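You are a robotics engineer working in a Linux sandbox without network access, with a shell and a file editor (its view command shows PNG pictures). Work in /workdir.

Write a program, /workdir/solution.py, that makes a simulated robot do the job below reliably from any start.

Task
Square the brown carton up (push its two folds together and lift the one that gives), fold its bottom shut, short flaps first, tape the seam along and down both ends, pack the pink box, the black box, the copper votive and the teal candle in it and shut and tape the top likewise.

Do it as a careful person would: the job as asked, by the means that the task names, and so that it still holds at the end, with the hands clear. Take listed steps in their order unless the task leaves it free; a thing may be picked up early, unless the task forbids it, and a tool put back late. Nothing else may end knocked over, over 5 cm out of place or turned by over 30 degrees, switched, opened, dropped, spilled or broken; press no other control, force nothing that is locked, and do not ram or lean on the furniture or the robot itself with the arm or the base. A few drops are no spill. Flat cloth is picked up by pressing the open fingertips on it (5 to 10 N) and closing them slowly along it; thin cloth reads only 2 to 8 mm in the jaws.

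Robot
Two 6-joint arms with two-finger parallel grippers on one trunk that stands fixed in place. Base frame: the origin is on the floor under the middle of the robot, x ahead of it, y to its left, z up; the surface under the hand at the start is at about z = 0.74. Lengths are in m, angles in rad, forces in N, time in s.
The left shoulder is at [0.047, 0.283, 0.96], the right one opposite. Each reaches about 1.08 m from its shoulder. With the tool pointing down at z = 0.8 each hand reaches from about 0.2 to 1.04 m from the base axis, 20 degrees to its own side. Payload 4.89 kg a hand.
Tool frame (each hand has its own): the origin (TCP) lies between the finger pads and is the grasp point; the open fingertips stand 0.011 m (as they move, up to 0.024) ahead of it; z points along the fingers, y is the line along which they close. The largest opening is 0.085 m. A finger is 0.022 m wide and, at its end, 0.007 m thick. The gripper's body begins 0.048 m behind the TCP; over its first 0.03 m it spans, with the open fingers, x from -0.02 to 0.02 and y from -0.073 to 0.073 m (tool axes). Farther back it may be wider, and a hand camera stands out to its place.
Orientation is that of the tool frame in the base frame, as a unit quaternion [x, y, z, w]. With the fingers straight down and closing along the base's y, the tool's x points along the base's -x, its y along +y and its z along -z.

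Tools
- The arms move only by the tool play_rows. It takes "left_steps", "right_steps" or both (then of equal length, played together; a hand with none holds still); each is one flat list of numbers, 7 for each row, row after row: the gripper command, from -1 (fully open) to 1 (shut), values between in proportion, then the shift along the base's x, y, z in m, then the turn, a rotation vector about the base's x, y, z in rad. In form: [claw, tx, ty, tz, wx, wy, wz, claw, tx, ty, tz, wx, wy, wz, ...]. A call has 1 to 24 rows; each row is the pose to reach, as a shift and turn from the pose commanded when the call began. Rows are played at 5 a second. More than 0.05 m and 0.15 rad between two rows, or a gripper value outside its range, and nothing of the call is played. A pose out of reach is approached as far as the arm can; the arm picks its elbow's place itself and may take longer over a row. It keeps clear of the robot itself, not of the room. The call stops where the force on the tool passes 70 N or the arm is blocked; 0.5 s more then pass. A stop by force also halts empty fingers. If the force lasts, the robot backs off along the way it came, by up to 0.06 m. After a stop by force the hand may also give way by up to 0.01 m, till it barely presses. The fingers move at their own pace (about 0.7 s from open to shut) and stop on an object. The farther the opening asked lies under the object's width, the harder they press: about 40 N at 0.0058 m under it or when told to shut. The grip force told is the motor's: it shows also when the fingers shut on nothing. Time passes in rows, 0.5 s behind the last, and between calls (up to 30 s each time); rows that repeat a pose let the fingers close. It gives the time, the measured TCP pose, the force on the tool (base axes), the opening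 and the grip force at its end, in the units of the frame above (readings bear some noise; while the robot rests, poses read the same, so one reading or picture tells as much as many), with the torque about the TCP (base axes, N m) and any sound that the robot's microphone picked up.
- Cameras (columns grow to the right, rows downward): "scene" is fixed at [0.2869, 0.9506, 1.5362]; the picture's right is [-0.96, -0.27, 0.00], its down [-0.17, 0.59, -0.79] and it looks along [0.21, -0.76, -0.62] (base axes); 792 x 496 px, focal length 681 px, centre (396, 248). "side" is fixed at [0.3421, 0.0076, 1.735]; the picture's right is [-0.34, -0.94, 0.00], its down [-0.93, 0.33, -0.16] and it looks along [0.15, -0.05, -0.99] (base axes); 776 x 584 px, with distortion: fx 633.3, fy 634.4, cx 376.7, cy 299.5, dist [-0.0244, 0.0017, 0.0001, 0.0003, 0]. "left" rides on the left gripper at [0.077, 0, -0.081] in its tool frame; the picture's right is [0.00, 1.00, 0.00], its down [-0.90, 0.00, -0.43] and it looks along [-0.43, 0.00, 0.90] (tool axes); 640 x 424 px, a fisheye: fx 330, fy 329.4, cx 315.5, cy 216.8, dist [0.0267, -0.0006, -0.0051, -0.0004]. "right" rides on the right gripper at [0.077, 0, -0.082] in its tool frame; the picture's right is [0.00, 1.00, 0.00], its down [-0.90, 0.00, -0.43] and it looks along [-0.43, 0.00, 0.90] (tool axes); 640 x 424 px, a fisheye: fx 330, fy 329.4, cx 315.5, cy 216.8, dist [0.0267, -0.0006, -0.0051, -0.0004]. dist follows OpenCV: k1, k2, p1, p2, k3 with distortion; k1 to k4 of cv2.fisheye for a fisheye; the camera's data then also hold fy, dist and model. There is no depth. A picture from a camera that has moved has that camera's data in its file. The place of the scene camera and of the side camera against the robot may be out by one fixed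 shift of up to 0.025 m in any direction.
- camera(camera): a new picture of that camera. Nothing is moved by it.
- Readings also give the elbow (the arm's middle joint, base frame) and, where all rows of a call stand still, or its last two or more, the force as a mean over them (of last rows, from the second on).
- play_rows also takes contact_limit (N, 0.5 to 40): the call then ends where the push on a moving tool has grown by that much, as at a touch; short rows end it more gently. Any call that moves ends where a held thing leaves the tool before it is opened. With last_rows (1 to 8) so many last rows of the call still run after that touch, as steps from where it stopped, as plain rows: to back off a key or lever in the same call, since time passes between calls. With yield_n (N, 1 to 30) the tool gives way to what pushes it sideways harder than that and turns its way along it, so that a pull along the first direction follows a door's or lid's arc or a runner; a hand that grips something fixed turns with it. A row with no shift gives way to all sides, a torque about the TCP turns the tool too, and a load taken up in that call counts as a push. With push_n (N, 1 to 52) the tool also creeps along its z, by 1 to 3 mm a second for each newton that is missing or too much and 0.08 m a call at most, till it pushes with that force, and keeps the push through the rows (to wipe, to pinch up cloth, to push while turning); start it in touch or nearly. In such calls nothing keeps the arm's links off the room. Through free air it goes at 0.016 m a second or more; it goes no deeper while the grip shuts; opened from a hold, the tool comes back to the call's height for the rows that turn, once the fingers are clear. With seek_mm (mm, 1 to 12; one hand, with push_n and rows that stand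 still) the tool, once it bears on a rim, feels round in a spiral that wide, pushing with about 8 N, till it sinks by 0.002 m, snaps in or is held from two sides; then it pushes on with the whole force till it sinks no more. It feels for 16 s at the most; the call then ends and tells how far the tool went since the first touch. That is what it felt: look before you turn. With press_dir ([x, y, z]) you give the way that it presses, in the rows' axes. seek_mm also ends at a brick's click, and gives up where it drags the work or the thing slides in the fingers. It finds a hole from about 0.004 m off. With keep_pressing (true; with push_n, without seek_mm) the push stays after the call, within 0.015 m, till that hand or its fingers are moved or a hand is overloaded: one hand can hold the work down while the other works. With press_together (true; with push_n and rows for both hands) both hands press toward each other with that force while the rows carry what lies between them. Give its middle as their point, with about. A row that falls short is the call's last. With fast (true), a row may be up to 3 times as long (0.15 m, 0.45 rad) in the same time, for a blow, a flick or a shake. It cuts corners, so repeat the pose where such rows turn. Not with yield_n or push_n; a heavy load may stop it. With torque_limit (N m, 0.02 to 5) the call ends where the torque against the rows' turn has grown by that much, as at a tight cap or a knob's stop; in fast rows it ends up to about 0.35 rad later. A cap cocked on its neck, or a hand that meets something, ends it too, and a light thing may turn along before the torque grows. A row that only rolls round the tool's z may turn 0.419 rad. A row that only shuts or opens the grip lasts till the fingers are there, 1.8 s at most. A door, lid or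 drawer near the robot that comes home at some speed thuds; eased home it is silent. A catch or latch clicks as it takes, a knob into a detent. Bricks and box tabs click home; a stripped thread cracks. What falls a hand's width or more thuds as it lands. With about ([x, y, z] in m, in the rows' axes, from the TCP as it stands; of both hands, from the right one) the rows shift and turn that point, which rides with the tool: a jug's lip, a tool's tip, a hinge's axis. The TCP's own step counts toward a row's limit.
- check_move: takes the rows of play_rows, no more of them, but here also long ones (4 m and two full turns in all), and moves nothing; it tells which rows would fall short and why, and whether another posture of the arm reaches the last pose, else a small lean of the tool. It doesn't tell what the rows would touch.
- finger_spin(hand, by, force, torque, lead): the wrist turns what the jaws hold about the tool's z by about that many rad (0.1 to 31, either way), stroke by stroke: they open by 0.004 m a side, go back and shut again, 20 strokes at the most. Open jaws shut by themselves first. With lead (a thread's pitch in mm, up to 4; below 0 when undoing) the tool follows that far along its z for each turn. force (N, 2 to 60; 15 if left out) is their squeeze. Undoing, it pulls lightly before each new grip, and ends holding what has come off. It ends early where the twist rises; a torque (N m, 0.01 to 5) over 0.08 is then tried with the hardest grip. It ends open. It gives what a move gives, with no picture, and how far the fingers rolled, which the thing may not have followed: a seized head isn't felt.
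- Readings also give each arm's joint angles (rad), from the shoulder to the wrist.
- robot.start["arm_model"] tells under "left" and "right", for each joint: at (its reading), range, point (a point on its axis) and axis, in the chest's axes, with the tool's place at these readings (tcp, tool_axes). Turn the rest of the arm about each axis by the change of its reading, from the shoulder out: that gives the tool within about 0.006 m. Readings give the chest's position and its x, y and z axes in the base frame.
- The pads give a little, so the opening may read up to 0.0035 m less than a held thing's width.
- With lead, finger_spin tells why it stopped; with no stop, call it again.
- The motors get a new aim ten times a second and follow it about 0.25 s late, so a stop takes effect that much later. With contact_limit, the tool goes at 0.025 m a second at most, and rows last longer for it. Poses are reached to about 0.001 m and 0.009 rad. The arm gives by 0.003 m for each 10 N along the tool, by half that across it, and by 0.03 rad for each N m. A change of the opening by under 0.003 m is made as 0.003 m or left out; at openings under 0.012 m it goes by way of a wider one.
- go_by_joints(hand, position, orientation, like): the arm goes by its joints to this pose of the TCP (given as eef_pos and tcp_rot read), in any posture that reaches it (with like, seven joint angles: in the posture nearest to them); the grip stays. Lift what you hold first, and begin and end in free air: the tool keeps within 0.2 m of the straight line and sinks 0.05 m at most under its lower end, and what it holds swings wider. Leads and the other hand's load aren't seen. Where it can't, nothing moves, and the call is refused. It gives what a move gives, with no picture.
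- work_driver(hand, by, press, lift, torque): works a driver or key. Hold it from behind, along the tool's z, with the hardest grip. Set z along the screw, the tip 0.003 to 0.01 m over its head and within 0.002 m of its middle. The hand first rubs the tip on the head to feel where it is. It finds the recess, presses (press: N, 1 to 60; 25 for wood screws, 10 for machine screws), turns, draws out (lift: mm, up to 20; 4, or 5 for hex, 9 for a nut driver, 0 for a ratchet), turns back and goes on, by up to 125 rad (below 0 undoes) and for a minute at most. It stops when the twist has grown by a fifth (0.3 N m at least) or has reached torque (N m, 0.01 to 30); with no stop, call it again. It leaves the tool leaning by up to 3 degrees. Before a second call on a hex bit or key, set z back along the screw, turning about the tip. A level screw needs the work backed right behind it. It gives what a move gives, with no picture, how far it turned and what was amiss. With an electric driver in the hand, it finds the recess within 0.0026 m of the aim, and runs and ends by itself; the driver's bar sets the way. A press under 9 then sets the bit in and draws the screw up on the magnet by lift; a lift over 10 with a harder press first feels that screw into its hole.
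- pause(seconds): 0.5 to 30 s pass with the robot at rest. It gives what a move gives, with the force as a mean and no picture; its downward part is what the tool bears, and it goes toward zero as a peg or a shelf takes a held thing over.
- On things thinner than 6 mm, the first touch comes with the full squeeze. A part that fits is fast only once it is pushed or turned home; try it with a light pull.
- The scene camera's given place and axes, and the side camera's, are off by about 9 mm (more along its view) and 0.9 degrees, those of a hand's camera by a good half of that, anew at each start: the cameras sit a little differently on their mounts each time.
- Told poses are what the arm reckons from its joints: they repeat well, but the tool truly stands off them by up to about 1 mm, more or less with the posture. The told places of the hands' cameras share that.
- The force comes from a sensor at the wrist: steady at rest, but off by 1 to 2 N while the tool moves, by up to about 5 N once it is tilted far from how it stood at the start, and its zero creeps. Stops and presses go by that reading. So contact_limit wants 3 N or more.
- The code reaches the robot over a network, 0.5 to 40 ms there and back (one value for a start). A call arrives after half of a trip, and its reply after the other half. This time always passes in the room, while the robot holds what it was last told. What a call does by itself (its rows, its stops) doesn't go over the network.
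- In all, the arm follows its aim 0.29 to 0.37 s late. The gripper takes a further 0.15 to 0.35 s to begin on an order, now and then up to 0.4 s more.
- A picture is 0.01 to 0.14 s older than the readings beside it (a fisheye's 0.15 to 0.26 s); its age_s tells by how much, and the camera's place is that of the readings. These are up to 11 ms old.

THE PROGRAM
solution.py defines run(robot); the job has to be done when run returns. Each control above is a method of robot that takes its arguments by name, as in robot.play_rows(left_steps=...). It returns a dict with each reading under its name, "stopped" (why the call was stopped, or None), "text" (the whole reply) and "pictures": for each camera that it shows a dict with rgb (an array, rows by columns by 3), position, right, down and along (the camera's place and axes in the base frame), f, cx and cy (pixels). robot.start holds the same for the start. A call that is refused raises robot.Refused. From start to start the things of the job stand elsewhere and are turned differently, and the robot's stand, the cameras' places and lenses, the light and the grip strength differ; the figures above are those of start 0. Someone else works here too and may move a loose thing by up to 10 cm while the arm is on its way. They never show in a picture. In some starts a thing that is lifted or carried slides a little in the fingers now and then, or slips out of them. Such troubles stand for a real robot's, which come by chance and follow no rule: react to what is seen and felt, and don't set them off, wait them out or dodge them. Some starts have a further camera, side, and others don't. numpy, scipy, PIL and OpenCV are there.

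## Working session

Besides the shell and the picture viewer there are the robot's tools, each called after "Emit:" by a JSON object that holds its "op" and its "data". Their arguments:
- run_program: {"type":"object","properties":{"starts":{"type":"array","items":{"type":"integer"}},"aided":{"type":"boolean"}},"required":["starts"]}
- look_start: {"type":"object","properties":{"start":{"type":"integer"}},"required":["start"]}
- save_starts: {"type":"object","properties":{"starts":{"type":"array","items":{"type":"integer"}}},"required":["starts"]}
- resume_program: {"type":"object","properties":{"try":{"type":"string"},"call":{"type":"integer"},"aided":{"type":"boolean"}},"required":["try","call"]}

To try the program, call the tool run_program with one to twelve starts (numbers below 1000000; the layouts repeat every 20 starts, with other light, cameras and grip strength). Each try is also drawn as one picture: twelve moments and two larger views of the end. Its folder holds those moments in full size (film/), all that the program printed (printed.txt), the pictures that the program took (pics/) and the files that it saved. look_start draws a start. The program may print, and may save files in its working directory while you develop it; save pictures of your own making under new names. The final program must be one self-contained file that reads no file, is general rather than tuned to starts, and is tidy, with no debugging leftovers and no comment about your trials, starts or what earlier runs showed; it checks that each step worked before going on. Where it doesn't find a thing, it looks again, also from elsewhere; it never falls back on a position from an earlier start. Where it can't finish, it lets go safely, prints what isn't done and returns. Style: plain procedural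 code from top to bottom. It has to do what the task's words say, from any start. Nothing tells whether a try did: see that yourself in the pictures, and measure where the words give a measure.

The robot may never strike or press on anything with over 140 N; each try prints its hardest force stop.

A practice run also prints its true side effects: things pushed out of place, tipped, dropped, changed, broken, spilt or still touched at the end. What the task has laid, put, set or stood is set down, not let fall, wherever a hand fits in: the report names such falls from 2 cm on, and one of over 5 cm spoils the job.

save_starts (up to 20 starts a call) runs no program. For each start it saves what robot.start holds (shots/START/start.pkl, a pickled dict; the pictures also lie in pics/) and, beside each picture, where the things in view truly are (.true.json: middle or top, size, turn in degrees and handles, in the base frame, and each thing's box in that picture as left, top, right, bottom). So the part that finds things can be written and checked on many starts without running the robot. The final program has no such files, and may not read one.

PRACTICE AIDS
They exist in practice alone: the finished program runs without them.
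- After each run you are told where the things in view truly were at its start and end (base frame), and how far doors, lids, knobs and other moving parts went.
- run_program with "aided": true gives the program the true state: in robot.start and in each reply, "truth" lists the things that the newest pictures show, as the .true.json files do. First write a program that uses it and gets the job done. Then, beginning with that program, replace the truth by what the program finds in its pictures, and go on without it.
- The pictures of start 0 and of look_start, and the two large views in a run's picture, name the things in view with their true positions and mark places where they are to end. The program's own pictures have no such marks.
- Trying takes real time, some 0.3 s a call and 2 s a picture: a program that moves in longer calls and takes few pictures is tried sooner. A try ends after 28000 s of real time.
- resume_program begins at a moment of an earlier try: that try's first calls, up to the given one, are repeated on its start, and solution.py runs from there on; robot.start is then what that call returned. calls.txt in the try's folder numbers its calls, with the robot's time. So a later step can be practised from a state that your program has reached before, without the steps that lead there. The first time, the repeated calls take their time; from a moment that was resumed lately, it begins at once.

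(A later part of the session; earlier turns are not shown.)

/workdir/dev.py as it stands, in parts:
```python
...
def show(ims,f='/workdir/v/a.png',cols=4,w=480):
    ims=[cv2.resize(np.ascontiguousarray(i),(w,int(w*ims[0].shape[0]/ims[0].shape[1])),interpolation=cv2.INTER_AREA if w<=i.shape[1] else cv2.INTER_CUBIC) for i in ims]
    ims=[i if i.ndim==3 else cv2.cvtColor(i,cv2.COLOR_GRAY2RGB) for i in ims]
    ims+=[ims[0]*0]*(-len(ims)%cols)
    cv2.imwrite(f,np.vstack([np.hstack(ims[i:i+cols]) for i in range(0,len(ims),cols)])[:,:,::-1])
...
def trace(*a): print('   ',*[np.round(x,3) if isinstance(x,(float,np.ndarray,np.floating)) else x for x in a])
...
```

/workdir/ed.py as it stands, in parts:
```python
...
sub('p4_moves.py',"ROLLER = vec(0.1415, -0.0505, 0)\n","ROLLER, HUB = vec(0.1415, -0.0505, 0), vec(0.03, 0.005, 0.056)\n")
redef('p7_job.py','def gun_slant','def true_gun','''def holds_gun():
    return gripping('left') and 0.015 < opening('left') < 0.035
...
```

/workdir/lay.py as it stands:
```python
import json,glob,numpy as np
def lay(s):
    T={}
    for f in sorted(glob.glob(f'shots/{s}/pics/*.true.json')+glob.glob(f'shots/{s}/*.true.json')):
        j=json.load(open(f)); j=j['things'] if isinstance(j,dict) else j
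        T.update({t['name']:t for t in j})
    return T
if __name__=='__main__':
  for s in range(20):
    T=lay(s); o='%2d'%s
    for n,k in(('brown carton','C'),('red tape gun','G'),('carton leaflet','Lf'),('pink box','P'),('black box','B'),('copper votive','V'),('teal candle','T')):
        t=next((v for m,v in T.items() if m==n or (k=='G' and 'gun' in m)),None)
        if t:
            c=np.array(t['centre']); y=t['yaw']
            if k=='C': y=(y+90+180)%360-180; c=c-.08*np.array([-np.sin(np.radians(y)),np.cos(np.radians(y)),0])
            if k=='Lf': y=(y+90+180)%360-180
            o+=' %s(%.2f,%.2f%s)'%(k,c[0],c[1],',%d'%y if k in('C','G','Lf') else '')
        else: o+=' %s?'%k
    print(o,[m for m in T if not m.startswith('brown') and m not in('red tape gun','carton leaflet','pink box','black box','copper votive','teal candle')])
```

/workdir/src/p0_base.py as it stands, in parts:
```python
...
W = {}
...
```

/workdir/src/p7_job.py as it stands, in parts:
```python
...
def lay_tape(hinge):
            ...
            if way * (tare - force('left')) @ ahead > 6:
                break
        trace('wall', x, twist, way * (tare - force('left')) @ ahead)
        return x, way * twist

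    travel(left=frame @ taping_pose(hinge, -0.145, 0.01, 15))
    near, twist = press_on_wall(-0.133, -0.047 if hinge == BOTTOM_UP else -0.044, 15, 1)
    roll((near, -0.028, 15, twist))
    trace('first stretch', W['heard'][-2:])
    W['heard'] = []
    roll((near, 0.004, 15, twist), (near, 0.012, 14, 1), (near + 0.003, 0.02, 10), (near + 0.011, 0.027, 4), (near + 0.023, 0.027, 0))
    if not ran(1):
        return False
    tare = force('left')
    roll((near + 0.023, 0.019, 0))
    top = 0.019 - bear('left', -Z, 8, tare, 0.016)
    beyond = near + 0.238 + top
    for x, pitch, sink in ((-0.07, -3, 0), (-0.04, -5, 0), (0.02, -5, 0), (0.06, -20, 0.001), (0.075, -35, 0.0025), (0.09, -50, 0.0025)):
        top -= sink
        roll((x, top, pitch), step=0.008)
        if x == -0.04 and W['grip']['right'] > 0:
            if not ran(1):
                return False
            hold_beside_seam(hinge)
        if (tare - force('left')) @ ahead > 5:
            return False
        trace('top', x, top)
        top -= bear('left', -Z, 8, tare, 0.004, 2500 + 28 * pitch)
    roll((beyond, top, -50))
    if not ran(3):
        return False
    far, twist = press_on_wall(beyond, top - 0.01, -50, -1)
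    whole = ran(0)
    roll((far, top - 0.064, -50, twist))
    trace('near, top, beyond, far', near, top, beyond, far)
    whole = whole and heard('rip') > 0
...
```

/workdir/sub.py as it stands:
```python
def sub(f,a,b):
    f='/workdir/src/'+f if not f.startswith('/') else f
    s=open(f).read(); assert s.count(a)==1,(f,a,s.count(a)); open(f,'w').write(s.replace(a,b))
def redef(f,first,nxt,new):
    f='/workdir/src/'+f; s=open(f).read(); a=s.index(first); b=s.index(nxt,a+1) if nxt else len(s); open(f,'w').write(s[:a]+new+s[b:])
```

Emit:
{"op": "run_program", "data": {"starts": [122,123,124,126,128,130], "aided": true}}

```text
start 122: the program ran to its end; ended at 321 s after 147 calls; force stops 0; side effects: none; picture: runs/054_start122/film.png
truly, at the start (base frame, m): brown carton middle [0.486, 0.236, 0.742], turned -76.0 degrees; pink box middle [0.396, -0.119, 0.763], turned -102.0 degrees; brown carton inside top [0.443, 0.225, 0.823], turned -76.0 degrees; black box middle [0.608, -0.044, 0.757], turned 19.0 degrees; copper votive middle [0.309, -0.079, 0.771], turned 149.0 degrees; teal candle middle [0.307, -0.25, 0.773], turned 167.0 degrees; red tape gun middle [0.473, 0.454, 0.769], turned 3.0 degrees; video lamp switch middle [0.7, -0.452, 1.033], slid to 0.008 (shut 0.0, open 0.008); brown carton back wall middle [0.525, 0.081, 0.751], turned to 178.0 degrees (shut 90.0, open 0.0); brown carton back bottom flap middle [0.436, 0.059, 0.751], turned to 0.0 degrees (shut 90.0, open 0.0); brown carton left top flap middle [0.565, 0.282, 0.748], turned to 0.0 degrees (shut 90.0, open 0.0); carton leaflet middle [0.82, 0.023, 0.873], turned -88.0 degrees; brown carton back top flap middle [0.613, 0.103, 0.751], turned to 0.0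 degrees (shut 90.0, open 0.0); brown carton front top flap middle [0.574, 0.258, 0.742], turned to 0.0 degrees (shut 90.0, open 0.0); brown carton left wall middle [0.48, 0.26, 0.748], turned to 2.0 degrees (shut 90.0, open 0.0)
truly, at the end (base frame, m): brown carton middle [0.476, 0.136, 0.871], turned -159.0 degrees; pink box middle [0.39, -0.141, 0.763], turned -150.0 degrees; brown carton inside top [0.505, 0.059, 0.916], turned -159.0 degrees; black box middle [0.615, -0.11, 0.757], turned 60.0 degrees; copper votive middle [0.309, -0.079, 0.771], turned 149.0 degrees; teal candle middle [0.307, -0.25, 0.773], turned 167.0 degrees; brown carton left bottom flap middle [0.564, 0.083, 0.919], turned to 88.8 degrees (shut 90.0, open 0.0); brown carton front bottom flap middle [0.488, 0.105, 0.947], turned to 52.7 degrees (shut 90.0, open 0.0); brown carton back bottom flap middle [0.518, 0.011, 0.947], turned to 52.6 degrees (shut 90.0, open 0.0); brown carton left wall middle [0.602, 0.096, 0.871], turned to 87.8 degrees (shut 90.0, open 0.0); brown carton right bottom flap middle [0.441, 0.033, 0.919], turned to 88.8 degrees (shut 90.0, open 0.0); brown carton back wall middle [0.529, -0.019, 0.871], turned to 92.2 degrees (shut 90.0, open 0.0); brown carton right wall middle [0.403, 0.02, 0.871], turned to 87.8 degrees (shut 90.0, open 0.0); brown carton left top flap middle [0.602, 0.096, 0.784], turned to 0.0 degrees (shut 90.0, open 0.0); brown carton front top flap middle [0.476, 0.135, 0.78], turned to 1.6 degrees (shut 90.0, open 0.0); brown carton back top flap middle [0.529, -0.019, 0.78], turned to 0.7 degrees (shut 90.0, open 0.0)
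truly, parts that move: video lamp switch slides from 0 (shut) to 8 (open) mm: 8 at the start, 8 to 8 on the way, 8 at the end; brown carton back wall turns from 90 (shut) to 0 (open) degrees: 178 at the start, 45 to 178 on the way, 92.2 at the end; brown carton back bottom flap turns from 90 (shut) to 0 (open) degrees: 0 at the start, 0 to 90.3 on the way, 52.6 at the end; brown carton left top flap turns from 90 (shut) to 0 (open) degrees: 0 at the start, 0 to 0 on the way, 0 at the end; brown carton back top flap turns from 90 (shut) to 0 (open) degrees: 0 at the start, 0 to 1.1 on the way, 0.7 at the end; brown carton front top flap turns from 90 (shut) to 0 (open) degrees: 0 at the start, 0 to 2.5 on the way, 1.6 at the end; brown carton left wall turns from 90 (shut) to 0 (open) degrees: 2 at the start, 2 to 135 on the way, 87.8 at the end; brown carton left bottom flap turns from 90 (shut) to 0 (open) degrees: 0 at the start, -0.5 to 92.9 on the way, 88.8 at the end
FAILED 4 tape its bottom Stuck('the gun is not to be found') t=312

start 123: the program ran to its end; ended at 397 s after 167 calls; force stops 0; side effects: tape gun on the floor; picture: runs/054_start123/film.png
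truly, at the start (base frame, m): brown carton middle [0.78, 0.169, 0.742], turned -106.0 degrees; pink box middle [0.733, -0.266, 0.763], turned -21.0 degrees; brown carton inside top [0.737, 0.182, 0.823], turned -106.0 degrees; black box middle [0.557, -0.133, 0.757], turned 46.0 degrees; copper votive middle [0.558, 0.082, 0.771], turned 176.0 degrees; teal candle middle [0.467, 0.052, 0.773], turned 100.0 degrees; brown carton left bottom flap middle [0.703, 0.218, 0.748], turned to 0.0 degrees (shut 90.0, open 0.0); brown carton front bottom flap middle [0.692, 0.195, 0.742], turned to 0.0 degrees (shut 90.0, open 0.0); brown carton left wall middle [0.787, 0.193, 0.748], turned to 2.0 degrees (shut 90.0, open 0.0); brown carton back bottom flap middle [0.647, 0.042, 0.751], turned to 0.0 degrees (shut 90.0, open 0.0); brown carton back wall middle [0.735, 0.016, 0.751], turned to 178.0 degrees (shut 90.0, open 0.0); brown carton left top flap middle [0.871, 0.169, 0.748], turned to 0.0 degrees (shut 90.0, open 0.0); brown carton front top flap middle [0.867, 0.144, 0.742], turned to 0.0 degrees (shut 90.0, open 0.0); brown carton back top flap middle [0.822, -0.01, 0.751], turned to 0.0 degrees (shut 90.0, open 0.0)
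truly, at the end (base frame, m): brown carton middle [0.519, 0.055, 0.871], turned -159.0 degrees; pink box middle [0.826, -0.035, 0.763], turned -120.0 degrees; brown carton inside top [0.548, -0.021, 0.916], turned -159.0 degrees; black box middle [0.57, -0.2, 0.757], turned 60.0 degrees; copper votive middle [0.63, 0.205, 0.771], turned 86.0 degrees; teal candle middle [0.72, -0.185, 0.773], turned -110.0 degrees; brown carton left bottom flap middle [0.607, 0.003, 0.919], turned to 88.8 degrees (shut 90.0, open 0.0); brown carton front bottom flap middle [0.531, 0.025, 0.947], turned to 52.8 degrees (shut 90.0, open 0.0); brown carton back bottom flap middle [0.56, -0.07, 0.947], turned to 52.8 degrees (shut 90.0, open 0.0); brown carton left wall middle [0.645, 0.015, 0.871], turned to 87.7 degrees (shut 90.0, open 0.0); brown carton right bottom flap middle [0.484, -0.047, 0.919], turned to 88.8 degrees (shut 90.0, open 0.0); brown carton back wall middle [0.572, -0.1, 0.871], turned to 92.3 degrees (shut 90.0, open 0.0); brown carton left top flap middle [0.645, 0.015, 0.784], turned to -0.0 degrees (shut 90.0, open 0.0); brown carton front top flap middle [0.52, 0.054, 0.78], turned to 1.6 degrees (shut 90.0, open 0.0); brown carton back top flap middle [0.571, -0.099, 0.78], turned to 1.0 degrees (shut 90.0, open 0.0); carton leaflet middle [0.975, -0.115, 0.873], turned -128.0 degrees
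truly, parts that move: brown carton left bottom flap turns from 90 (shut) to 0 (open) degrees: 0 at the start, -0.9 to 92.9 on the way, 88.8 at the end; brown carton front bottom flap turns from 90 (shut) to 0 (open) degrees: 0 at the start, 0 to 90.3 on the way, 52.8 at the end; brown carton left wall turns from 90 (shut) to 0 (open) degrees: 2 at the start, 2 to 135 on the way, 87.7 at the end; brown carton back bottom flap turns from 90 (shut) to 0 (open) degrees: 0 at the start, 0 to 90.3 on the way, 52.8 at the end; brown carton back wall turns from 90 (shut) to 0 (open) degrees: 178 at the start, 45 to 178 on the way, 92.3 at the end; brown carton left top flap turns from 90 (shut) to 0 (open) degrees: 0 at the start, 0 to 0 on the way, -0 at the end; brown carton front top flap turns from 90 (shut) to 0 (open) degrees: 0 at the start, -1 to 2.7 on the way, 1.6 at the end; brown carton back top flap turns from 90 (shut) to 0 (open) degrees: 0 at the start, 0 to 1.5 on the way, 1 at the end
FAILED 4 tape its bottom Stuck('the gun is not to be found') t=388

start 124: the program ran to its end; ended at 264 s after 123 calls; force stops 0; side effects: none; picture: runs/054_start124/film.png
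truly, at the start (base frame, m): brown carton middle [0.347, 0.143, 0.742], turned -63.0 degrees; pink box middle [0.253, -0.196, 0.763], turned -48.0 degrees; brown carton inside top [0.307, 0.123, 0.823], turned -63.0 degrees; black box middle [0.567, -0.193, 0.757], turned -139.0 degrees; copper votive middle [0.433, -0.25, 0.771], turned -37.0 degrees; teal candle middle [0.347, -0.245, 0.773], turned 101.0 degrees; video lamp switch middle [0.65, -0.502, 1.033], slid to 0.008 (shut 0.0, open 0.008); red tape gun middle [0.436, 0.416, 0.769], turned 11.0 degrees; carton leaflet middle [0.743, 0.009, 0.873], turned -91.0 degrees; brown carton right wall middle [0.431, -0.022, 0.745], turned to 2.0 degrees (shut 90.0, open 0.0); brown carton left top flap middle [0.413, 0.205, 0.748], turned to 0.0 degrees (shut 90.0, open 0.0); brown carton front top flap middle [0.428, 0.185, 0.742], turned to 0.0 degrees (shut 90.0, open 0.0); brown carton right top flap middle [0.509, 0.018, 0.745], turned to -0.0 degrees (shut 90.0, open 0.0); brown carton back wall middle [0.419, 0.001, 0.751], turned to 178.0 degrees (shut 90.0, open 0.0); brown carton right bottom flap middle [0.353, -0.061, 0.745], turned to -0.0 degrees (shut 90.0, open 0.0); brown carton back top flap middle [0.501, 0.042, 0.751], turned to 0.0 degrees (shut 90.0, open 0.0)
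truly, at the end (base frame, m): brown carton middle [0.417, 0.074, 0.871], turned -159.0 degrees; pink box middle [0.253, -0.196, 0.763], turned -48.0 degrees; brown carton inside top [0.446, -0.003, 0.916], turned -159.0 degrees; black box middle [0.567, -0.193, 0.757], turned -139.0 degrees; copper votive middle [0.433, -0.25, 0.771], turned -37.0 degrees; teal candle middle [0.347, -0.245, 0.773], turned 101.0 degrees; brown carton left bottom flap middle [0.504, 0.021, 0.919], turned to 88.8 degrees (shut 90.0, open 0.0); brown carton front bottom flap middle [0.428, 0.043, 0.947], turned to 52.7 degrees (shut 90.0, open 0.0); brown carton back bottom flap middle [0.458, -0.051, 0.947], turned to 52.7 degrees (shut 90.0, open 0.0); brown carton left wall middle [0.543, 0.034, 0.871], turned to 87.8 degrees (shut 90.0, open 0.0); brown carton right bottom flap middle [0.382, -0.029, 0.919], turned to 88.8 degrees (shut 90.0, open 0.0); brown carton back wall middle [0.47, -0.081, 0.871], turned to 92.2 degrees (shut 90.0, open 0.0); brown carton right wall middle [0.343, -0.042, 0.871], turned to 87.8 degrees (shut 90.0, open 0.0); brown carton left top flap middle [0.543, 0.034, 0.784], turned to -0.0 degrees (shut 90.0, open 0.0); brown carton front top flap middle [0.417, 0.073, 0.78], turned to 1.7 degrees (shut 90.0, open 0.0); brown carton back top flap middle [0.469, -0.081, 0.78], turned to 0.7 degrees (shut 90.0, open 0.0)
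truly, parts that move: video lamp switch slides from 0 (shut) to 8 (open) mm: 8 at the start, 8 to 8 on the way, 8 at the end; brown carton right wall turns from 90 (shut) to 0 (open) degrees: 2 at the start, 2 to 135 on the way, 87.8 at the end; brown carton left top flap turns from 90 (shut) to 0 (open) degrees: 0 at the start, 0 to 0 on the way, -0 at the end; brown carton front top flap turns from 90 (shut) to 0 (open) degrees: 0 at the start, 0 to 3.2 on the way, 1.7 at the end; brown carton right top flap turns from 90 (shut) to 0 (open) degrees: -0 at the start, -0 to -0 on the way, 0 at the end; brown carton back wall turns from 90 (shut) to 0 (open) degrees: 178 at the start, 45 to 178 on the way, 92.2 at the end; brown carton right bottom flap turns from 90 (shut) to 0 (open) degrees: -0 at the start, -1.1 to 93.7 on the way, 88.8 at the end; brown carton back top flap turns from 90 (shut) to 0 (open) degrees: 0 at the start, 0 to 1.5 on the way, 0.7 at the end
FAILED 4 tape its bottom Stuck('the gun is not to be found') t=255

start 126: the program ran to its end; ended at 581 s after 253 calls; force stops 0; side effects: none; picture: runs/054_start126/film.png
truly, at the start (base frame, m): brown carton middle [0.48, 0.146, 0.742], turned -82.0 degrees; pink box middle [0.304, -0.066, 0.763], turned -15.0 degrees; brown carton inside top [0.436, 0.14, 0.823], turned -82.0 degrees; black box middle [0.707, -0.158, 0.757], turned -140.0 degrees; copper votive middle [0.47, -0.175, 0.771], turned -53.0 degrees; teal candle middle [0.388, -0.171, 0.773], turned 112.0 degrees; video lamp switch middle [0.7, -0.402, 1.033], slid to 0.008 (shut 0.0, open 0.008); brown carton right wall middle [0.507, -0.037, 0.745], turned to 2.0 degrees (shut 90.0, open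 0.0); brown carton back wall middle [0.503, -0.012, 0.751], turned to 178.0 degrees (shut 90.0, open 0.0); brown carton right bottom flap middle [0.42, -0.049, 0.745], turned to -0.0 degrees (shut 90.0, open 0.0); brown carton back bottom flap middle [0.413, -0.025, 0.751], turned to 0.0 degrees (shut 90.0, open 0.0); brown carton back top flap middle [0.593, 0.001, 0.751], turned to 0.0 degrees (shut 90.0, open 0.0); brown carton left wall middle [0.477, 0.171, 0.748], turned to 2.0 degrees (shut 90.0, open 0.0); brown carton left top flap middle [0.563, 0.183, 0.748], turned to 0.0 degrees (shut 90.0, open 0.0); carton leaflet middle [0.755, 0.272, 0.873], turned -95.0 degrees; brown carton front top flap middle [0.571, 0.159, 0.742], turned to 0.0 degrees (shut 90.0, open 0.0)
truly, at the end (base frame, m): brown carton middle [0.412, 0.05, 0.871], turned -168.0 degrees; pink box middle [0.3, 0.295, 0.763], turned -180.0 degrees; brown carton inside top [0.429, -0.03, 0.916], turned -168.0 degrees; black box middle [0.78, -0.111, 0.757], turned 90.0 degrees; copper votive middle [0.705, -0.051, 0.771], turned 112.0 degrees; teal candle middle [0.6, -0.171, 0.773], turned -82.0 degrees; brown carton front bottom flap middle [0.42, 0.011, 0.922], turned to 90.1 degrees (shut 90.0, open 0.0); brown carton back bottom flap middle [0.431, -0.071, 0.922], turned to 90.2 degrees (shut 90.0, open 0.0); brown carton right bottom flap middle [0.361, -0.046, 0.918], turned to 89.9 degrees (shut 90.0, open 0.0); brown carton left bottom flap middle [0.49, -0.015, 0.918], turned to 89.9 degrees (shut 90.0, open 0.0); brown carton back wall middle [0.439, -0.111, 0.871], turned to 92.4 degrees (shut 90.0, open 0.0); brown carton right wall middle [0.321, -0.053, 0.871], turned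 to 87.6 degrees (shut 90.0, open 0.0); brown carton left wall middle [0.53, -0.008, 0.871], turned to 87.6 degrees (shut 90.0, open 0.0); brown carton front top flap middle [0.412, 0.049, 0.78], turned to 1.2 degrees (shut 90.0, open 0.0); brown carton right top flap middle [0.321, -0.052, 0.784], turned to 0.0 degrees (shut 90.0, open 0.0); brown carton back top flap middle [0.439, -0.11, 0.78], turned to 1.8 degrees (shut 90.0, open 0.0)
truly, parts that move: video lamp switch slides from 0 (shut) to 8 (open) mm: 8 at the start, 8 to 8 on the way, 8 at the end; brown carton right wall turns from 90 (shut) to 0 (open) degrees: 2 at the start, 2 to 90 on the way, 87.6 at the end; brown carton back wall turns from 90 (shut) to 0 (open) degrees: 178 at the start, 45 to 178 on the way, 92.4 at the end; brown carton right bottom flap turns from 90 (shut) to 0 (open) degrees: -0 at the start, -0 to 92.6 on the way, 89.9 at the end; brown carton back bottom flap turns from 90 (shut) to 0 (open) degrees: 0 at the start, 0 to 90.3 on the way, 90.2 at the end; brown carton back top flap turns from 90 (shut) to 0 (open) degrees: 0 at the start, -0.5 to 1.8 on the way, 1.8 at the end; brown carton left wall turns from 90 (shut) to 0 (open) degrees: 2 at the start, 2 to 135 on the way, 87.6 at the end; brown carton left top flap turns from 90 (shut) to 0 (open) degrees: 0 at the start, 0 to 0 on the way, -0 at the end
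done 4 t=580

start 128: the program ran to its end; ended at 389 s after 182 calls; force stops 0; side effects: none; picture: runs/054_start128/film.png
truly, at the start (base frame, m): brown carton middle [0.445, 0.21, 0.742], turned -90.0 degrees; pink box middle [0.531, -0.113, 0.763], turned 18.0 degrees; brown carton inside top [0.4, 0.21, 0.823], turned -90.0 degrees; black box middle [0.521, -0.215, 0.757], turned -92.0 degrees; copper votive middle [0.287, -0.189, 0.771], turned 3.0 degrees; teal candle middle [0.637, -0.169, 0.773], turned -4.0 degrees; red tape gun middle [0.449, 0.424, 0.769], turned 10.0 degrees; video lamp switch middle [0.7, -0.452, 1.033], slid to 0.008 (shut 0.0, open 0.008); brown carton left top flap middle [0.532, 0.235, 0.748], turned to 0.0 degrees (shut 90.0, open 0.0); brown carton front top flap middle [0.536, 0.21, 0.742], turned to 0.0 degrees (shut 90.0, open 0.0); brown carton left wall middle [0.445, 0.235, 0.748], turned to 2.0 degrees (shut 90.0, open 0.0); carton leaflet middle [0.784, 0.13, 0.873], turned -90.0 degrees; brown carton right top flap middle [0.532, 0.025, 0.745], turned to -0.0 degrees (shut 90.0, open 0.0); brown carton back top flap middle [0.536, 0.05, 0.751], turned to 0.0 degrees (shut 90.0, open 0.0); brown carton left bottom flap middle [0.358, 0.235, 0.748], turned to 0.0 degrees (shut 90.0, open 0.0); brown carton right wall middle [0.445, 0.025, 0.745], turned to 2.0 degrees (shut 90.0, open 0.0)
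truly, at the end (base frame, m): brown carton middle [0.428, 0.11, 0.871], turned -157.0 degrees; pink box middle [0.435, -0.171, 0.763], turned 90.0 degrees; brown carton inside top [0.46, 0.035, 0.916], turned -157.0 degrees; black box middle [0.521, -0.215, 0.757], turned -92.0 degrees; copper votive middle [0.287, -0.189, 0.771], turned 3.0 degrees; teal candle middle [0.637, -0.169, 0.773], turned -4.0 degrees; brown carton front bottom flap middle [0.444, 0.072, 0.922], turned to 90.2 degrees (shut 90.0, open 0.0); brown carton right bottom flap middle [0.397, 0.006, 0.918], turned to 89.9 degrees (shut 90.0, open 0.0); brown carton back bottom flap middle [0.47, -0.006, 0.922], turned to 90.2 degrees (shut 90.0, open 0.0); brown carton left bottom flap middle [0.517, 0.061, 0.918], turned to 89.9 degrees (shut 90.0, open 0.0); brown carton right wall middle [0.359, -0.009, 0.871], turned to 87.6 degrees (shut 90.0, open 0.0); brown carton back wall middle [0.486, -0.043, 0.871], turned to 92.4 degrees (shut 90.0, open 0.0); brown carton left wall middle [0.555, 0.075, 0.871], turned to 87.6 degrees (shut 90.0, open 0.0); brown carton front top flap middle [0.428, 0.109, 0.78], turned to 1.0 degrees (shut 90.0, open 0.0); brown carton right top flap middle [0.359, -0.009, 0.784], turned to -0.0 degrees (shut 90.0, open 0.0); brown carton back top flap middle [0.486, -0.042, 0.78], turned to 1.5 degrees (shut 90.0, open 0.0)
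truly, parts that move: video lamp switch slides from 0 (shut) to 8 (open) mm: 8 at the start, 8 to 8 on the way, 8 at the end; brown carton left top flap turns from 90 (shut) to 0 (open) degrees: 0 at the start, 0 to 0 on the way, -0 at the end; brown carton front top flap turns from 90 (shut) to 0 (open) degrees: 0 at the start, 0 to 2.7 on the way, 1 at the end; brown carton left wall turns from 90 (shut) to 0 (open) degrees: 2 at the start, 2 to 135 on the way, 87.6 at the end; brown carton right top flap turns from 90 (shut) to 0 (open) degrees: -0 at the start, -0 to -0 on the way, -0 at the end; brown carton back top flap turns from 90 (shut) to 0 (open) degrees: 0 at the start, 0 to 1.8 on the way, 1.5 at the end; brown carton left bottom flap turns from 90 (shut) to 0 (open) degrees: 0 at the start, 0 to 93 on the way, 89.9 at the end; brown carton right wall turns from 90 (shut) to 0 (open) degrees: 2 at the start, 2 to 90.2 on the way, 87.6 at the end
done 4 t=389

start 130: the program ran to its end; ended at 483 s after 218 calls; force stops 0; side effects: none; picture: runs/054_start130/film.png
truly, at the start (base frame, m): brown carton middle [0.456, 0.314, 0.742], turned -94.0 degrees; pink box middle [0.517, -0.006, 0.763], turned 13.0 degrees; brown carton inside top [0.412, 0.317, 0.823], turned -94.0 degrees; black box middle [0.648, -0.021, 0.757], turned 14.0 degrees; copper votive middle [0.474, -0.113, 0.771], turned 135.0 degrees; teal candle middle [0.39, -0.036, 0.773], turned 108.0 degrees; red tape gun middle [0.437, 0.551, 0.769], turned 13.0 degrees; brown carton left wall middle [0.458, 0.339, 0.748], turned to 2.0 degrees (shut 90.0, open 0.0); brown carton left top flap middle [0.545, 0.332, 0.748], turned to 0.0 degrees (shut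 90.0, open 0.0); brown carton front top flap middle [0.547, 0.307, 0.742], turned to 0.0 degrees (shut 90.0, open 0.0); brown carton left bottom flap middle [0.371, 0.345, 0.748], turned to 0.0 degrees (shut 90.0, open 0.0); brown carton back top flap middle [0.536, 0.148, 0.751], turned to 0.0 degrees (shut 90.0, open 0.0); brown carton front bottom flap middle [0.365, 0.32, 0.742], turned to 0.0 degrees (shut 90.0, open 0.0); brown carton back wall middle [0.445, 0.154, 0.751], turned to 178.0 degrees (shut 90.0, open 0.0); carton leaflet middle [0.758, 0.256, 0.873], turned -83.0 degrees; brown carton back bottom flap middle [0.354, 0.161, 0.751], turned to 0.0 degrees (shut 90.0, open 0.0)
truly, at the end (base frame, m): brown carton middle [0.394, 0.074, 0.871], turned -169.0 degrees; pink box middle [0.765, -0.033, 0.763], turned -60.0 degrees; brown carton inside top [0.41, -0.006, 0.916], turned -169.0 degrees; black box middle [0.648, -0.021, 0.757], turned 14.0 degrees; copper votive middle [0.69, -0.125, 0.771], turned 90.0 degrees; teal candle middle [0.583, -0.124, 0.773], turned -102.0 degrees; brown carton front bottom flap middle [0.402, 0.034, 0.922], turned to 90.2 degrees (shut 90.0, open 0.0); brown carton back bottom flap middle [0.412, -0.048, 0.922], turned to 90.2 degrees (shut 90.0, open 0.0); brown carton right bottom flap middle [0.342, -0.022, 0.918], turned to 89.9 degrees (shut 90.0, open 0.0); brown carton left bottom flap middle [0.472, 0.007, 0.918], turned to 89.9 degrees (shut 90.0, open 0.0); brown carton back wall middle [0.42, -0.088, 0.871], turned to 92.4 degrees (shut 90.0, open 0.0); brown carton right wall middle [0.302, -0.028, 0.871], turned to 87.6 degrees (shut 90.0, open 0.0); brown carton left wall middle [0.512, 0.014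, 0.871], turned to 87.6 degrees (shut 90.0, open 0.0); brown carton front top flap middle [0.394, 0.073, 0.78], turned to 1.1 degrees (shut 90.0, open 0.0); brown carton right top flap middle [0.302, -0.028, 0.784], turned to 0.0 degrees (shut 90.0, open 0.0); brown carton back top flap middle [0.42, -0.087, 0.78], turned to 1.7 degrees (shut 90.0, open 0.0)
truly, parts that move: brown carton left wall turns from 90 (shut) to 0 (open) degrees: 2 at the start, 2 to 135 on the way, 87.6 at the end; brown carton left top flap turns from 90 (shut) to 0 (open) degrees: 0 at the start, 0 to 0 on the way, -0 at the end; brown carton front top flap turns from 90 (shut) to 0 (open) degrees: 0 at the start, 0 to 2.8 on the way, 1.1 at the end; brown carton left bottom flap turns from 90 (shut) to 0 (open) degrees: 0 at the start, -0.2 to 91.8 on the way, 89.9 at the end; brown carton back top flap turns from 90 (shut) to 0 (open) degrees: 0 at the start, -0.4 to 1.7 on the way, 1.7 at the end; brown carton front bottom flap turns from 90 (shut) to 0 (open) degrees: 0 at the start, 0 to 90.3 on the way, 90.2 at the end; brown carton back wall turns from 90 (shut) to 0 (open) degrees: 178 at the start, 45 to 178 on the way, 92.4 at the end; brown carton back bottom flap turns from 90 (shut) to 0 (open) degrees: 0 at the start, 0 to 90.3 on the way, 90.2 at the end
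done 4 t=482
```

```bash
cd /workdir && for s in 122 123 124 126 128 130; do echo == $s; sed -n '/DROPPED/,$p' runs/054_start$s/log.txt | grep -v "  \. \|  pic \|File\|Traceback\|^  " | cut -c1-110 | head -22; done
cat > t_v.py <<'E'
exec(open('dev.py').read())
ims=[]
for s in (122,123,124,126,128,130):
    f=sorted(x for x in glob.glob('runs/054_start%d/pics/*scene.png'%s) if '/000_' not in x)[0]
    ims.append(cv2.imread(f)[:,:,::-1])
show(ims,cols=3,w=460)
E
python3 t_v.py
```

```text
== 122
 244.0 DROPPED 0.597 (0.427 0.308 1.028 | -122.0)
 259.2 gun [ 0.485  0.252 40.545] 0.471 0.255
 264.5 gun [   0.527    0.32  -150.019] 0.293 0.099
 271.6 gun [ 0.51   0.248 81.08 ] 0.439 0.21
 277.0 gun [   0.504    0.323 -104.239] 0.349 0.175
 283.4 gun [ 0.489  0.248 37.266] 0.654 0.315
 293.3 gun [  0.537   0.252 116.583] 0.391 0.133
 305.9 gun [ 0.489  0.248 35.312] 0.339 0.292
 311.8 gun [ 0.468  0.248 40.157] 0.355 0.259
<run_path>.Stuck: the gun is not to be found

== 123
 329.0 DROPPED 0.884 (0.528 0.167 1.070 | -96.3)
 343.4 gun [  0.599   0.201 -41.931] 0.146 0.065
 348.9 gun [   1.111    0.457 -159.336] 0.038 0.133
 356.1 gun [   0.668    0.239 -177.657] 0.105 0.074
 362.4 gun [   1.108    0.472 -167.052] 0.043 0.225
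 369.3 gun [  0.717   0.026 157.943] 0.142 0.265
 375.4 gun [ 0.827 -0.011 69.82 ] 0.264 0.254
 382.2 gun [ 0.805 -0.033 46.329] 0.258 0.237
 387.6 gun [ 0.625  0.232 62.376] 0.119 0.116
<run_path>.Stuck: the gun is not to be found

== 124
 189.4 DROPPED 0.594 (0.378 0.255 1.027 | -117.4)
 204.3 gun [  0.422   0.24  -17.419] 0.448 0.308
 212.5 gun [   0.336    0.323 -145.264] 0.219 0.073
 220.1 gun [0.433 0.272 0.074] 0.321 0.208
 226.3 gun [  0.344   0.28  157.571] 0.251 0.199
 231.9 gun [   0.393    0.247 -181.27 ] 0.357 0.135
 239.9 gun [  0.422   0.251 -12.284] 0.606 0.437
 248.8 gun [ 0.426  0.268 -5.057] 0.419 0.3
 254.9 gun [ 0.467  0.218 83.363] 0.517 0.301
<run_path>.Stuck: the gun is not to be found

== 126
 341.9 DROPPED 0.548 (0.393 0.302 1.020 | -133.7)
 357.9 gun [  0.479   0.194 -99.668] 0.472 0.294
 363.4 gun [   0.331    0.365 -152.48 ] 0.132 0.113
 372.2 gun [   0.517    0.172 -170.154] 0.52 0.412
 380.9 gun [   0.317    0.367 -132.084] 0.082 0.079
 388.6 gun [ 0.45   0.137 16.3  ] 0.67 0.813
 388.6 gun slant 0 [-0.02]
 388.6 drag (0.474 0.153 0.820 | 59.6) [-0.03  0.03  0.  ]
 409.3 gun [ 0.42   0.167 15.535] 0.683 0.859
 409.3 gun slant 25 [0.013]
 415.4 gun [ 0.421  0.169 16.051] 0.71 0.781
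 431.4 gun off [  1.  -1. -10.] twist -14.6 lean 0.3 [-0.01, 0.15, 0.02]
 431.4 slide 0.008
 446.8 bottom shut [ 0.425 -0.027 12.002  1.901 90.    90.    90.    90.   ] 0.625 0.784
 446.8 gun slant 10 [0.026]
 451.2 gun [ 0.455  0.504 -1.826] 0.861 0.847
 482.4 gun off [ 4. -1.  3.] twist 0.1 lean -0.6 [-0.13, -0.32, 0.27]
 498.9 wall -0.121 5.5 7.829
 500.8 first stretch ['heard: rip', 'heard: rip']
 507.2 tape heard 1 0 True
 514.9 top -0.07 0.015
 517.0 tape heard 2 0 True
== 128
 201.7 DROPPED 0.689 (0.395 0.266 1.042 | -109.7)
 214.2 gun [ 0.439  0.185 33.362] 0.701 0.674
 214.2 gun slant 0 [-0.034]
 214.2 drag (0.459 0.209 0.820 | 59.3) [-0.03   0.045  0.   ]
 232.3 gun [ 0.411  0.228 35.437] 0.694 0.632
 232.3 gun slant 5 [0.011]
 239.4 gun [ 0.408  0.225 36.241] 0.813 0.71
 254.7 gun off [12. -1. -1.] twist -5.9 lean -0.4 [-0.19, 0.24, 0.01]
 254.7 slide 0.016
 269.2 bottom shut [ 0.462  0.036 19.964  2.682 90.    90.    90.    90.   ] 0.6 0.68
 269.2 gun slant 10 [0.011]
 274.0 gun [ 0.437  0.423 10.286] 0.822 0.794
 299.9 gun off [10. -0.  2.] twist -1.4 lean -0.3 [0.0, -0.27, 0.22]
 314.6 wall -0.122 3.5 6.579
 316.5 first stretch ['heard: thud', 'heard: rip']
 322.9 tape heard 1 0 True
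 327.7 top -0.07 0.022
 329.8 tape heard 3 0 True
 335.6 top -0.04 0.022
 338.3 top 0.02 0.022
 341.8 top 0.06 0.021
 344.6 top 0.075 0.018
== 130
 283.7 DROPPED 0.837 (0.369 0.233 1.063 | -97.4)
 296.8 gun [ 0.387  0.155 88.661] 0.635 0.432
 302.5 gun [  0.514   0.683 -80.755] 0.022 0.044
 310.4 gun [ 0.348  0.171 21.577] 0.756 0.731
 310.4 gun slant 0 [0.001]
 314.1 gun [ 0.348  0.17  21.628] 0.885 0.793
 330.8 gun off [  9.  -0. -16.] twist -16.7 lean 0.3 [-0.11, 0.26, 0.03]
 330.8 slide 0.02
 346.6 bottom shut [ 0.407 -0.003 11.723  1.556 90.    90.    90.    90.   ] 0.569 0.735
 346.6 gun slant 10 [0.019]
 351.4 gun [ 0.428  0.55  13.907] 0.798 0.833
 376.7 gun off [ 4. -1.  0.] twist 0.3 lean -0.4 [-0.25, 0.3, -0.82]
 395.7 wall -0.12 8 6.122
 397.6 first stretch ['heard: thud', 'heard: rip']
 403.9 tape heard 1 0 True
 410.1 top -0.07 0.02
 412.2 tape heard 2 0 True
 418.1 top -0.04 0.02
 420.8 top 0.02 0.02
 424.3 top 0.06 0.019
 428.5 top 0.075 0.016
 432.6 top 0.09 0.013
```

View /workdir/v/a.png

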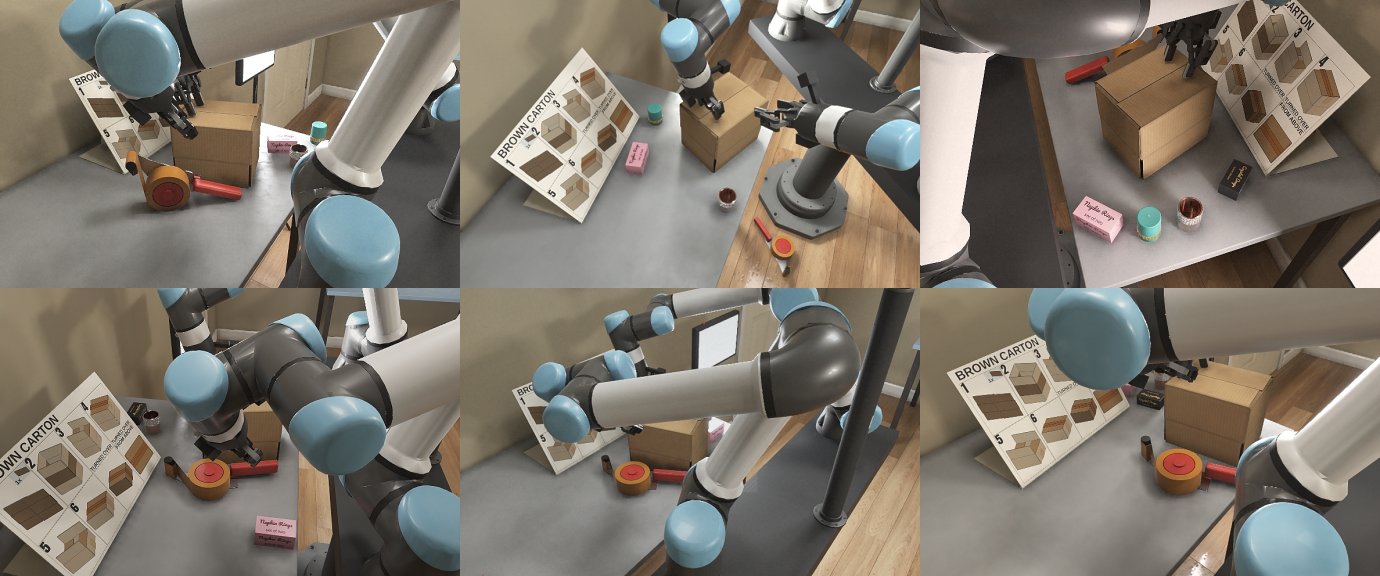

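```bash
cd /workdir && python3 - <<'E'
from sub import *
sub('p7_job.py',"    trace('first stretch', W['heard'][-2:])\n","")
sub('p7_job.py',"        trace('top', x, top)\n","")
E
EXP=e_w2.py ./mk 9
```

```text
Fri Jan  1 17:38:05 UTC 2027
```

Emit:
{"op": "run_program", "data": {"starts": [108,114,115,116,119,129,131,132,133,140], "aided": true}}

```text
start 108: the program ran to its end; ended at 867 s after 397 calls; force stops 0; side effects: none; picture: runs/055_start108/film.png
truly, at the start (base frame, m): brown carton middle [0.445, 0.21, 0.742], turned -90.0 degrees; pink box middle [0.531, -0.113, 0.763], turned 18.0 degrees; brown carton inside top [0.4, 0.21, 0.823], turned -90.0 degrees; black box middle [0.521, -0.215, 0.757], turned -92.0 degrees; copper votive middle [0.287, -0.189, 0.771], turned 3.0 degrees; teal candle middle [0.637, -0.169, 0.773], turned -4.0 degrees; video lamp switch middle [0.7, -0.452, 1.033], slid to 0.008 (shut 0.0, open 0.008); red tape gun middle [0.449, 0.424, 0.769], turned 10.0 degrees; brown carton left top flap middle [0.532, 0.235, 0.748], turned to 0.0 degrees (shut 90.0, open 0.0); carton leaflet middle [0.784, 0.13, 0.873], turned -90.0 degrees; brown carton front top flap middle [0.536, 0.21, 0.742], turned to 0.0 degrees (shut 90.0, open 0.0); brown carton left wall middle [0.445, 0.235, 0.748], turned to 2.0 degrees (shut 90.0, open 0.0); brown carton right top flap middle [0.532, 0.025, 0.745], turned to -0.0 degrees (shut 90.0, open 0.0); brown carton back top flap middle [0.536, 0.05, 0.751], turned to 0.0 degrees (shut 90.0, open 0.0); video lamp middle [0.641, -0.55, 0.513], turned 90.0 degrees; brown carton right wall middle [0.445, 0.025, 0.745], turned to 2.0 degrees (shut 90.0, open 0.0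)
truly, at the end (base frame, m): brown carton middle [0.436, 0.124, 0.792], turned 16.0 degrees; pink box middle [0.488, 0.084, 0.77], turned 106.0 degrees; brown carton inside top [0.458, 0.045, 0.748], turned 16.0 degrees; black box middle [0.436, 0.005, 0.764], turned 106.0 degrees; copper votive middle [0.512, 0.007, 0.778], turned -73.0 degrees; teal candle middle [0.412, 0.083, 0.78], turned 86.0 degrees; brown carton right top flap middle [0.526, 0.062, 0.839], turned to 89.9 degrees (shut 90.0, open 0.0); brown carton right wall middle [0.564, 0.075, 0.792], turned to 87.6 degrees (shut 90.0, open 0.0); brown carton back top flap middle [0.476, 0.007, 0.843], turned to 90.2 degrees (shut 90.0, open 0.0); brown carton front top flap middle [0.447, 0.084, 0.843], turned to 90.2 degrees (shut 90.0, open 0.0); brown carton back wall middle [0.487, -0.032, 0.792], turned to 92.4 degrees (shut 90.0, open 0.0); carton leaflet middle [0.784, 0.13, 0.873], turned -90.0 degrees; brown carton back bottom flap middle [0.476, 0.007, 0.742], turned to 90.0 degrees (shut 90.0, open 0.0); brown carton front bottom flap middle [0.447, 0.084, 0.742], turned to 90.0 degrees (shut 90.0, open 0.0); brown carton left top flap middle [0.397, 0.029, 0.839], turned to 89.9 degrees (shut 90.0, open 0.0); brown carton left bottom flap middle [0.397, 0.029, 0.745], turned to 89.7 degrees (shut 90.0, open 0.0)
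truly, parts that move: video lamp switch slides from 0 (shut) to 8 (open) mm: 8 at the start, 8 to 8 on the way, 8 at the end; brown carton left top flap turns from 90 (shut) to 0 (open) degrees: 0 at the start, -46.3 to 90 on the way, 89.9 at the end; brown carton front top flap turns from 90 (shut) to 0 (open) degrees: 0 at the start, -42.1 to 90.3 on the way, 90.2 at the end; brown carton left wall turns from 90 (shut) to 0 (open) degrees: 2 at the start, 2 to 135 on the way, 87.6 at the end; brown carton right top flap turns from 90 (shut) to 0 (open) degrees: -0 at the start, -45.9 to 90 on the way, 89.9 at the end; brown carton back top flap turns from 90 (shut) to 0 (open) degrees: 0 at the start, -48 to 90.3 on the way, 90.2 at the end; brown carton right wall turns from 90 (shut) to 0 (open) degrees: 2 at the start, 2 to 90 on the way, 87.6 at the end; brown carton back wall turns from 90 (shut) to 0 (open) degrees: 178 at the start, 45 to 178 on the way, 92.4 at the end
done 9 t=867

start 114: the program ran to its end; ended at 772 s after 337 calls; force stops 0; side effects: none; picture: runs/055_start114/film.png
truly, at the start (base frame, m): brown carton middle [0.675, 0.117, 0.742], turned -135.0 degrees; pink box middle [0.568, -0.214, 0.763], turned -57.0 degrees; brown carton inside top [0.644, 0.148, 0.823], turned -135.0 degrees; black box middle [0.488, -0.14, 0.757], turned 107.0 degrees; copper votive middle [0.32, -0.065, 0.771], turned 135.0 degrees; teal candle middle [0.359, 0.041, 0.773], turned 142.0 degrees; brown carton left bottom flap middle [0.631, 0.196, 0.748], turned to 0.0 degrees (shut 90.0, open 0.0); brown carton front bottom flap middle [0.611, 0.181, 0.742], turned to 0.0 degrees (shut 90.0, open 0.0); brown carton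 left wall middle [0.693, 0.134, 0.748], turned to 2.0 degrees (shut 90.0, open 0.0); carton leaflet middle [0.858, -0.18, 0.873], turned -135.0 degrees; brown carton back top flap middle [0.627, -0.061, 0.751], turned to 0.0 degrees (shut 90.0, open 0.0); red tape gun middle [0.829, 0.265, 0.769], turned -35.0 degrees; brown carton back bottom flap middle [0.498, 0.068, 0.751], turned to 0.0 degrees (shut 90.0, open 0.0); brown carton left top flap middle [0.755, 0.072, 0.748], turned to 0.0 degrees (shut 90.0, open 0.0); brown carton back wall middle [0.562, 0.003, 0.751], turned to 178.0 degrees (shut 90.0, open 0.0); brown carton front top flap middle [0.74, 0.052, 0.742], turned to 0.0 degrees (shut 90.0, open 0.0)
truly, at the end (base frame, m): brown carton middle [0.519, 0.111, 0.792], turned 9.0 degrees; pink box middle [0.565, 0.066, 0.77], turned 99.0 degrees; brown carton inside top [0.531, 0.03, 0.748], turned 9.0 degrees; black box middle [0.504, -0.005, 0.764], turned 99.0 degrees; copper votive middle [0.579, -0.009, 0.778], turned 24.0 degrees; teal candle middle [0.491, 0.071, 0.78], turned 75.0 degrees; brown carton right top flap middle [0.6, 0.04, 0.839], turned to 89.9 degrees (shut 90.0, open 0.0); brown carton right wall middle [0.64, 0.047, 0.792], turned to 87.6 degrees (shut 90.0, open 0.0); brown carton back top flap middle [0.544, -0.009, 0.843], turned to 90.2 degrees (shut 90.0, open 0.0); brown carton front top flap middle [0.525, 0.071, 0.843], turned to 90.2 degrees (shut 90.0, open 0.0); brown carton back wall middle [0.55, -0.049, 0.792], turned to 92.4 degrees (shut 90.0, open 0.0); brown carton back bottom flap middle [0.544, -0.009, 0.742], turned to 90.0 degrees (shut 90.0, open 0.0); brown carton front bottom flap middle [0.525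, 0.071, 0.742], turned to 90.0 degrees (shut 90.0, open 0.0); brown carton left top flap middle [0.469, 0.022, 0.839], turned to 89.9 degrees (shut 90.0, open 0.0); brown carton left bottom flap middle [0.469, 0.022, 0.745], turned to 89.7 degrees (shut 90.0, open 0.0); brown carton left wall middle [0.429, 0.014, 0.792], turned to 87.6 degrees (shut 90.0, open 0.0)
truly, parts that move: brown carton left bottom flap turns from 90 (shut) to 0 (open) degrees: 0 at the start, -0.7 to 92.5 on the way, 89.7 at the end; brown carton front bottom flap turns from 90 (shut) to 0 (open) degrees: 0 at the start, 0 to 90.3 on the way, 90 at the end; brown carton left wall turns from 90 (shut) to 0 (open) degrees: 2 at the start, 2 to 124.5 on the way, 87.6 at the end; brown carton back top flap turns from 90 (shut) to 0 (open) degrees: 0 at the start, -41.5 to 90.3 on the way, 90.2 at the end; brown carton back bottom flap turns from 90 (shut) to 0 (open) degrees: 0 at the start, 0 to 90.3 on the way, 90 at the end; brown carton left top flap turns from 90 (shut) to 0 (open) degrees: 0 at the start, -44.4 to 90.4 on the way, 89.9 at the end; brown carton back wall turns from 90 (shut) to 0 (open) degrees: 178 at the start, 55.5 to 178 on the way, 92.4 at the end; brown carton front top flap turns from 90 (shut) to 0 (open) degrees: 0 at the start, -48.5 to 90.3 on the way, 90.2 at the end
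done 9 t=772

start 115: the program ran to its end; ended at 129 s after 57 calls; force stops 0; side effects: none; picture: runs/055_start115/film.png
truly, at the start (base frame, m): brown carton middle [0.403, 0.229, 0.742], turned -91.0 degrees; pink box middle [0.578, -0.094, 0.763], turned -27.0 degrees; brown carton inside top [0.358, 0.23, 0.823], turned -91.0 degrees; black box middle [0.695, -0.196, 0.757], turned 104.0 degrees; copper votive middle [0.32, -0.105, 0.771], turned 125.0 degrees; teal candle middle [0.37, -0.248, 0.773], turned 125.0 degrees; red tape gun middle [0.52, 0.464, 0.769], turned 17.0 degrees; video lamp switch middle [0.7, -0.452, 1.033], slid to 0.008 (shut 0.0, open 0.008); brown carton right top flap middle [0.488, 0.043, 0.745], turned to -0.0 degrees (shut 90.0, open 0.0); brown carton back top flap middle [0.492, 0.068, 0.751], turned to 0.0 degrees (shut 90.0, open 0.0); brown carton right wall middle [0.4, 0.044, 0.745], turned to 2.0 degrees (shut 90.0, open 0.0); brown carton back wall middle [0.4, 0.069, 0.751], turned to 178.0 degrees (shut 90.0, open 0.0); carton leaflet middle [0.794, 0.087, 0.873], turned -80.0 degrees; brown carton left top flap middle [0.49, 0.253, 0.748], turned to 0.0 degrees (shut 90.0, open 0.0); brown carton front top flap middle [0.494, 0.228, 0.742], turned to 0.0 degrees (shut 90.0, open 0.0); brown carton right bottom flap middle [0.313, 0.045, 0.745], turned to -0.0 degrees (shut 90.0, open 0.0)
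truly, at the end (base frame, m): brown carton middle [0.483, 0.076, 0.742], turned -92.0 degrees; pink box middle [0.585, -0.155, 0.763], turned 150.0 degrees; brown carton inside top [0.438, 0.078, 0.823], turned -92.0 degrees; black box middle [0.695, -0.196, 0.757], turned 104.0 degrees; copper votive middle [0.32, -0.105, 0.771], turned 125.0 degrees; teal candle middle [0.37, -0.248, 0.773], turned 125.0 degrees; brown carton left bottom flap middle [0.398, 0.17, 0.822], turned to 0.0 degrees (shut 90.0, open 0.0); brown carton back bottom flap middle [0.39, 0.047, 0.902], turned to 0.0 degrees (shut 90.0, open 0.0); brown carton right bottom flap middle [0.391, -0.044, 0.821], turned to -0.0 degrees (shut 90.0, open 0.0); brown carton left wall middle [0.486, 0.167, 0.822], turned to 78.3 degrees (shut 90.0, open 0.0); brown carton front bottom flap middle [0.391, 0.079, 0.742], turned to 0.0 degrees (shut 90.0, open 0.0); brown carton back wall middle [0.482, 0.044, 0.902], turned to 101.7 degrees (shut 90.0, open 0.0); brown carton right wall middle [0.479, -0.046, 0.822], turned to 78.3 degrees (shut 90.0, open 0.0); brown carton left top flap middle [0.573, 0.164, 0.822], turned to 0.0 degrees (shut 90.0, open 0.0); brown carton back top flap middle [0.573, 0.041, 0.902], turned to 0.0 degrees (shut 90.0, open 0.0); brown carton right top flap middle [0.566, -0.049, 0.821], turned to -0.0 degrees (shut 90.0, open 0.0)
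truly, parts that move: video lamp switch slides from 0 (shut) to 8 (open) mm: 8 at the start, 8 to 8 on the way, 8 at the end; brown carton right top flap turns from 90 (shut) to 0 (open) degrees: -0 at the start, -0 to -0 on the way, -0 at the end; brown carton back top flap turns from 90 (shut) to 0 (open) degrees: 0 at the start, 0 to 0 on the way, 0 at the end; brown carton right wall turns from 90 (shut) to 0 (open) degrees: 2 at the start, 2 to 78.3 on the way, 78.3 at the end; brown carton back wall turns from 90 (shut) to 0 (open) degrees: 178 at the start, 45 to 178 on the way, 101.7 at the end; brown carton left top flap turns from 90 (shut) to 0 (open) degrees: 0 at the start, 0 to 0 on the way, 0 at the end; brown carton front top flap turns from 90 (shut) to 0 (open) degrees: 0 at the start, 0 to 0 on the way, 0 at the end; brown carton right bottom flap turns from 90 (shut) to 0 (open) degrees: -0 at the start, -0 to -0 on the way, -0 at the end
FAILED 2 stand it on end Stuck('on the way: out of reach') t=124

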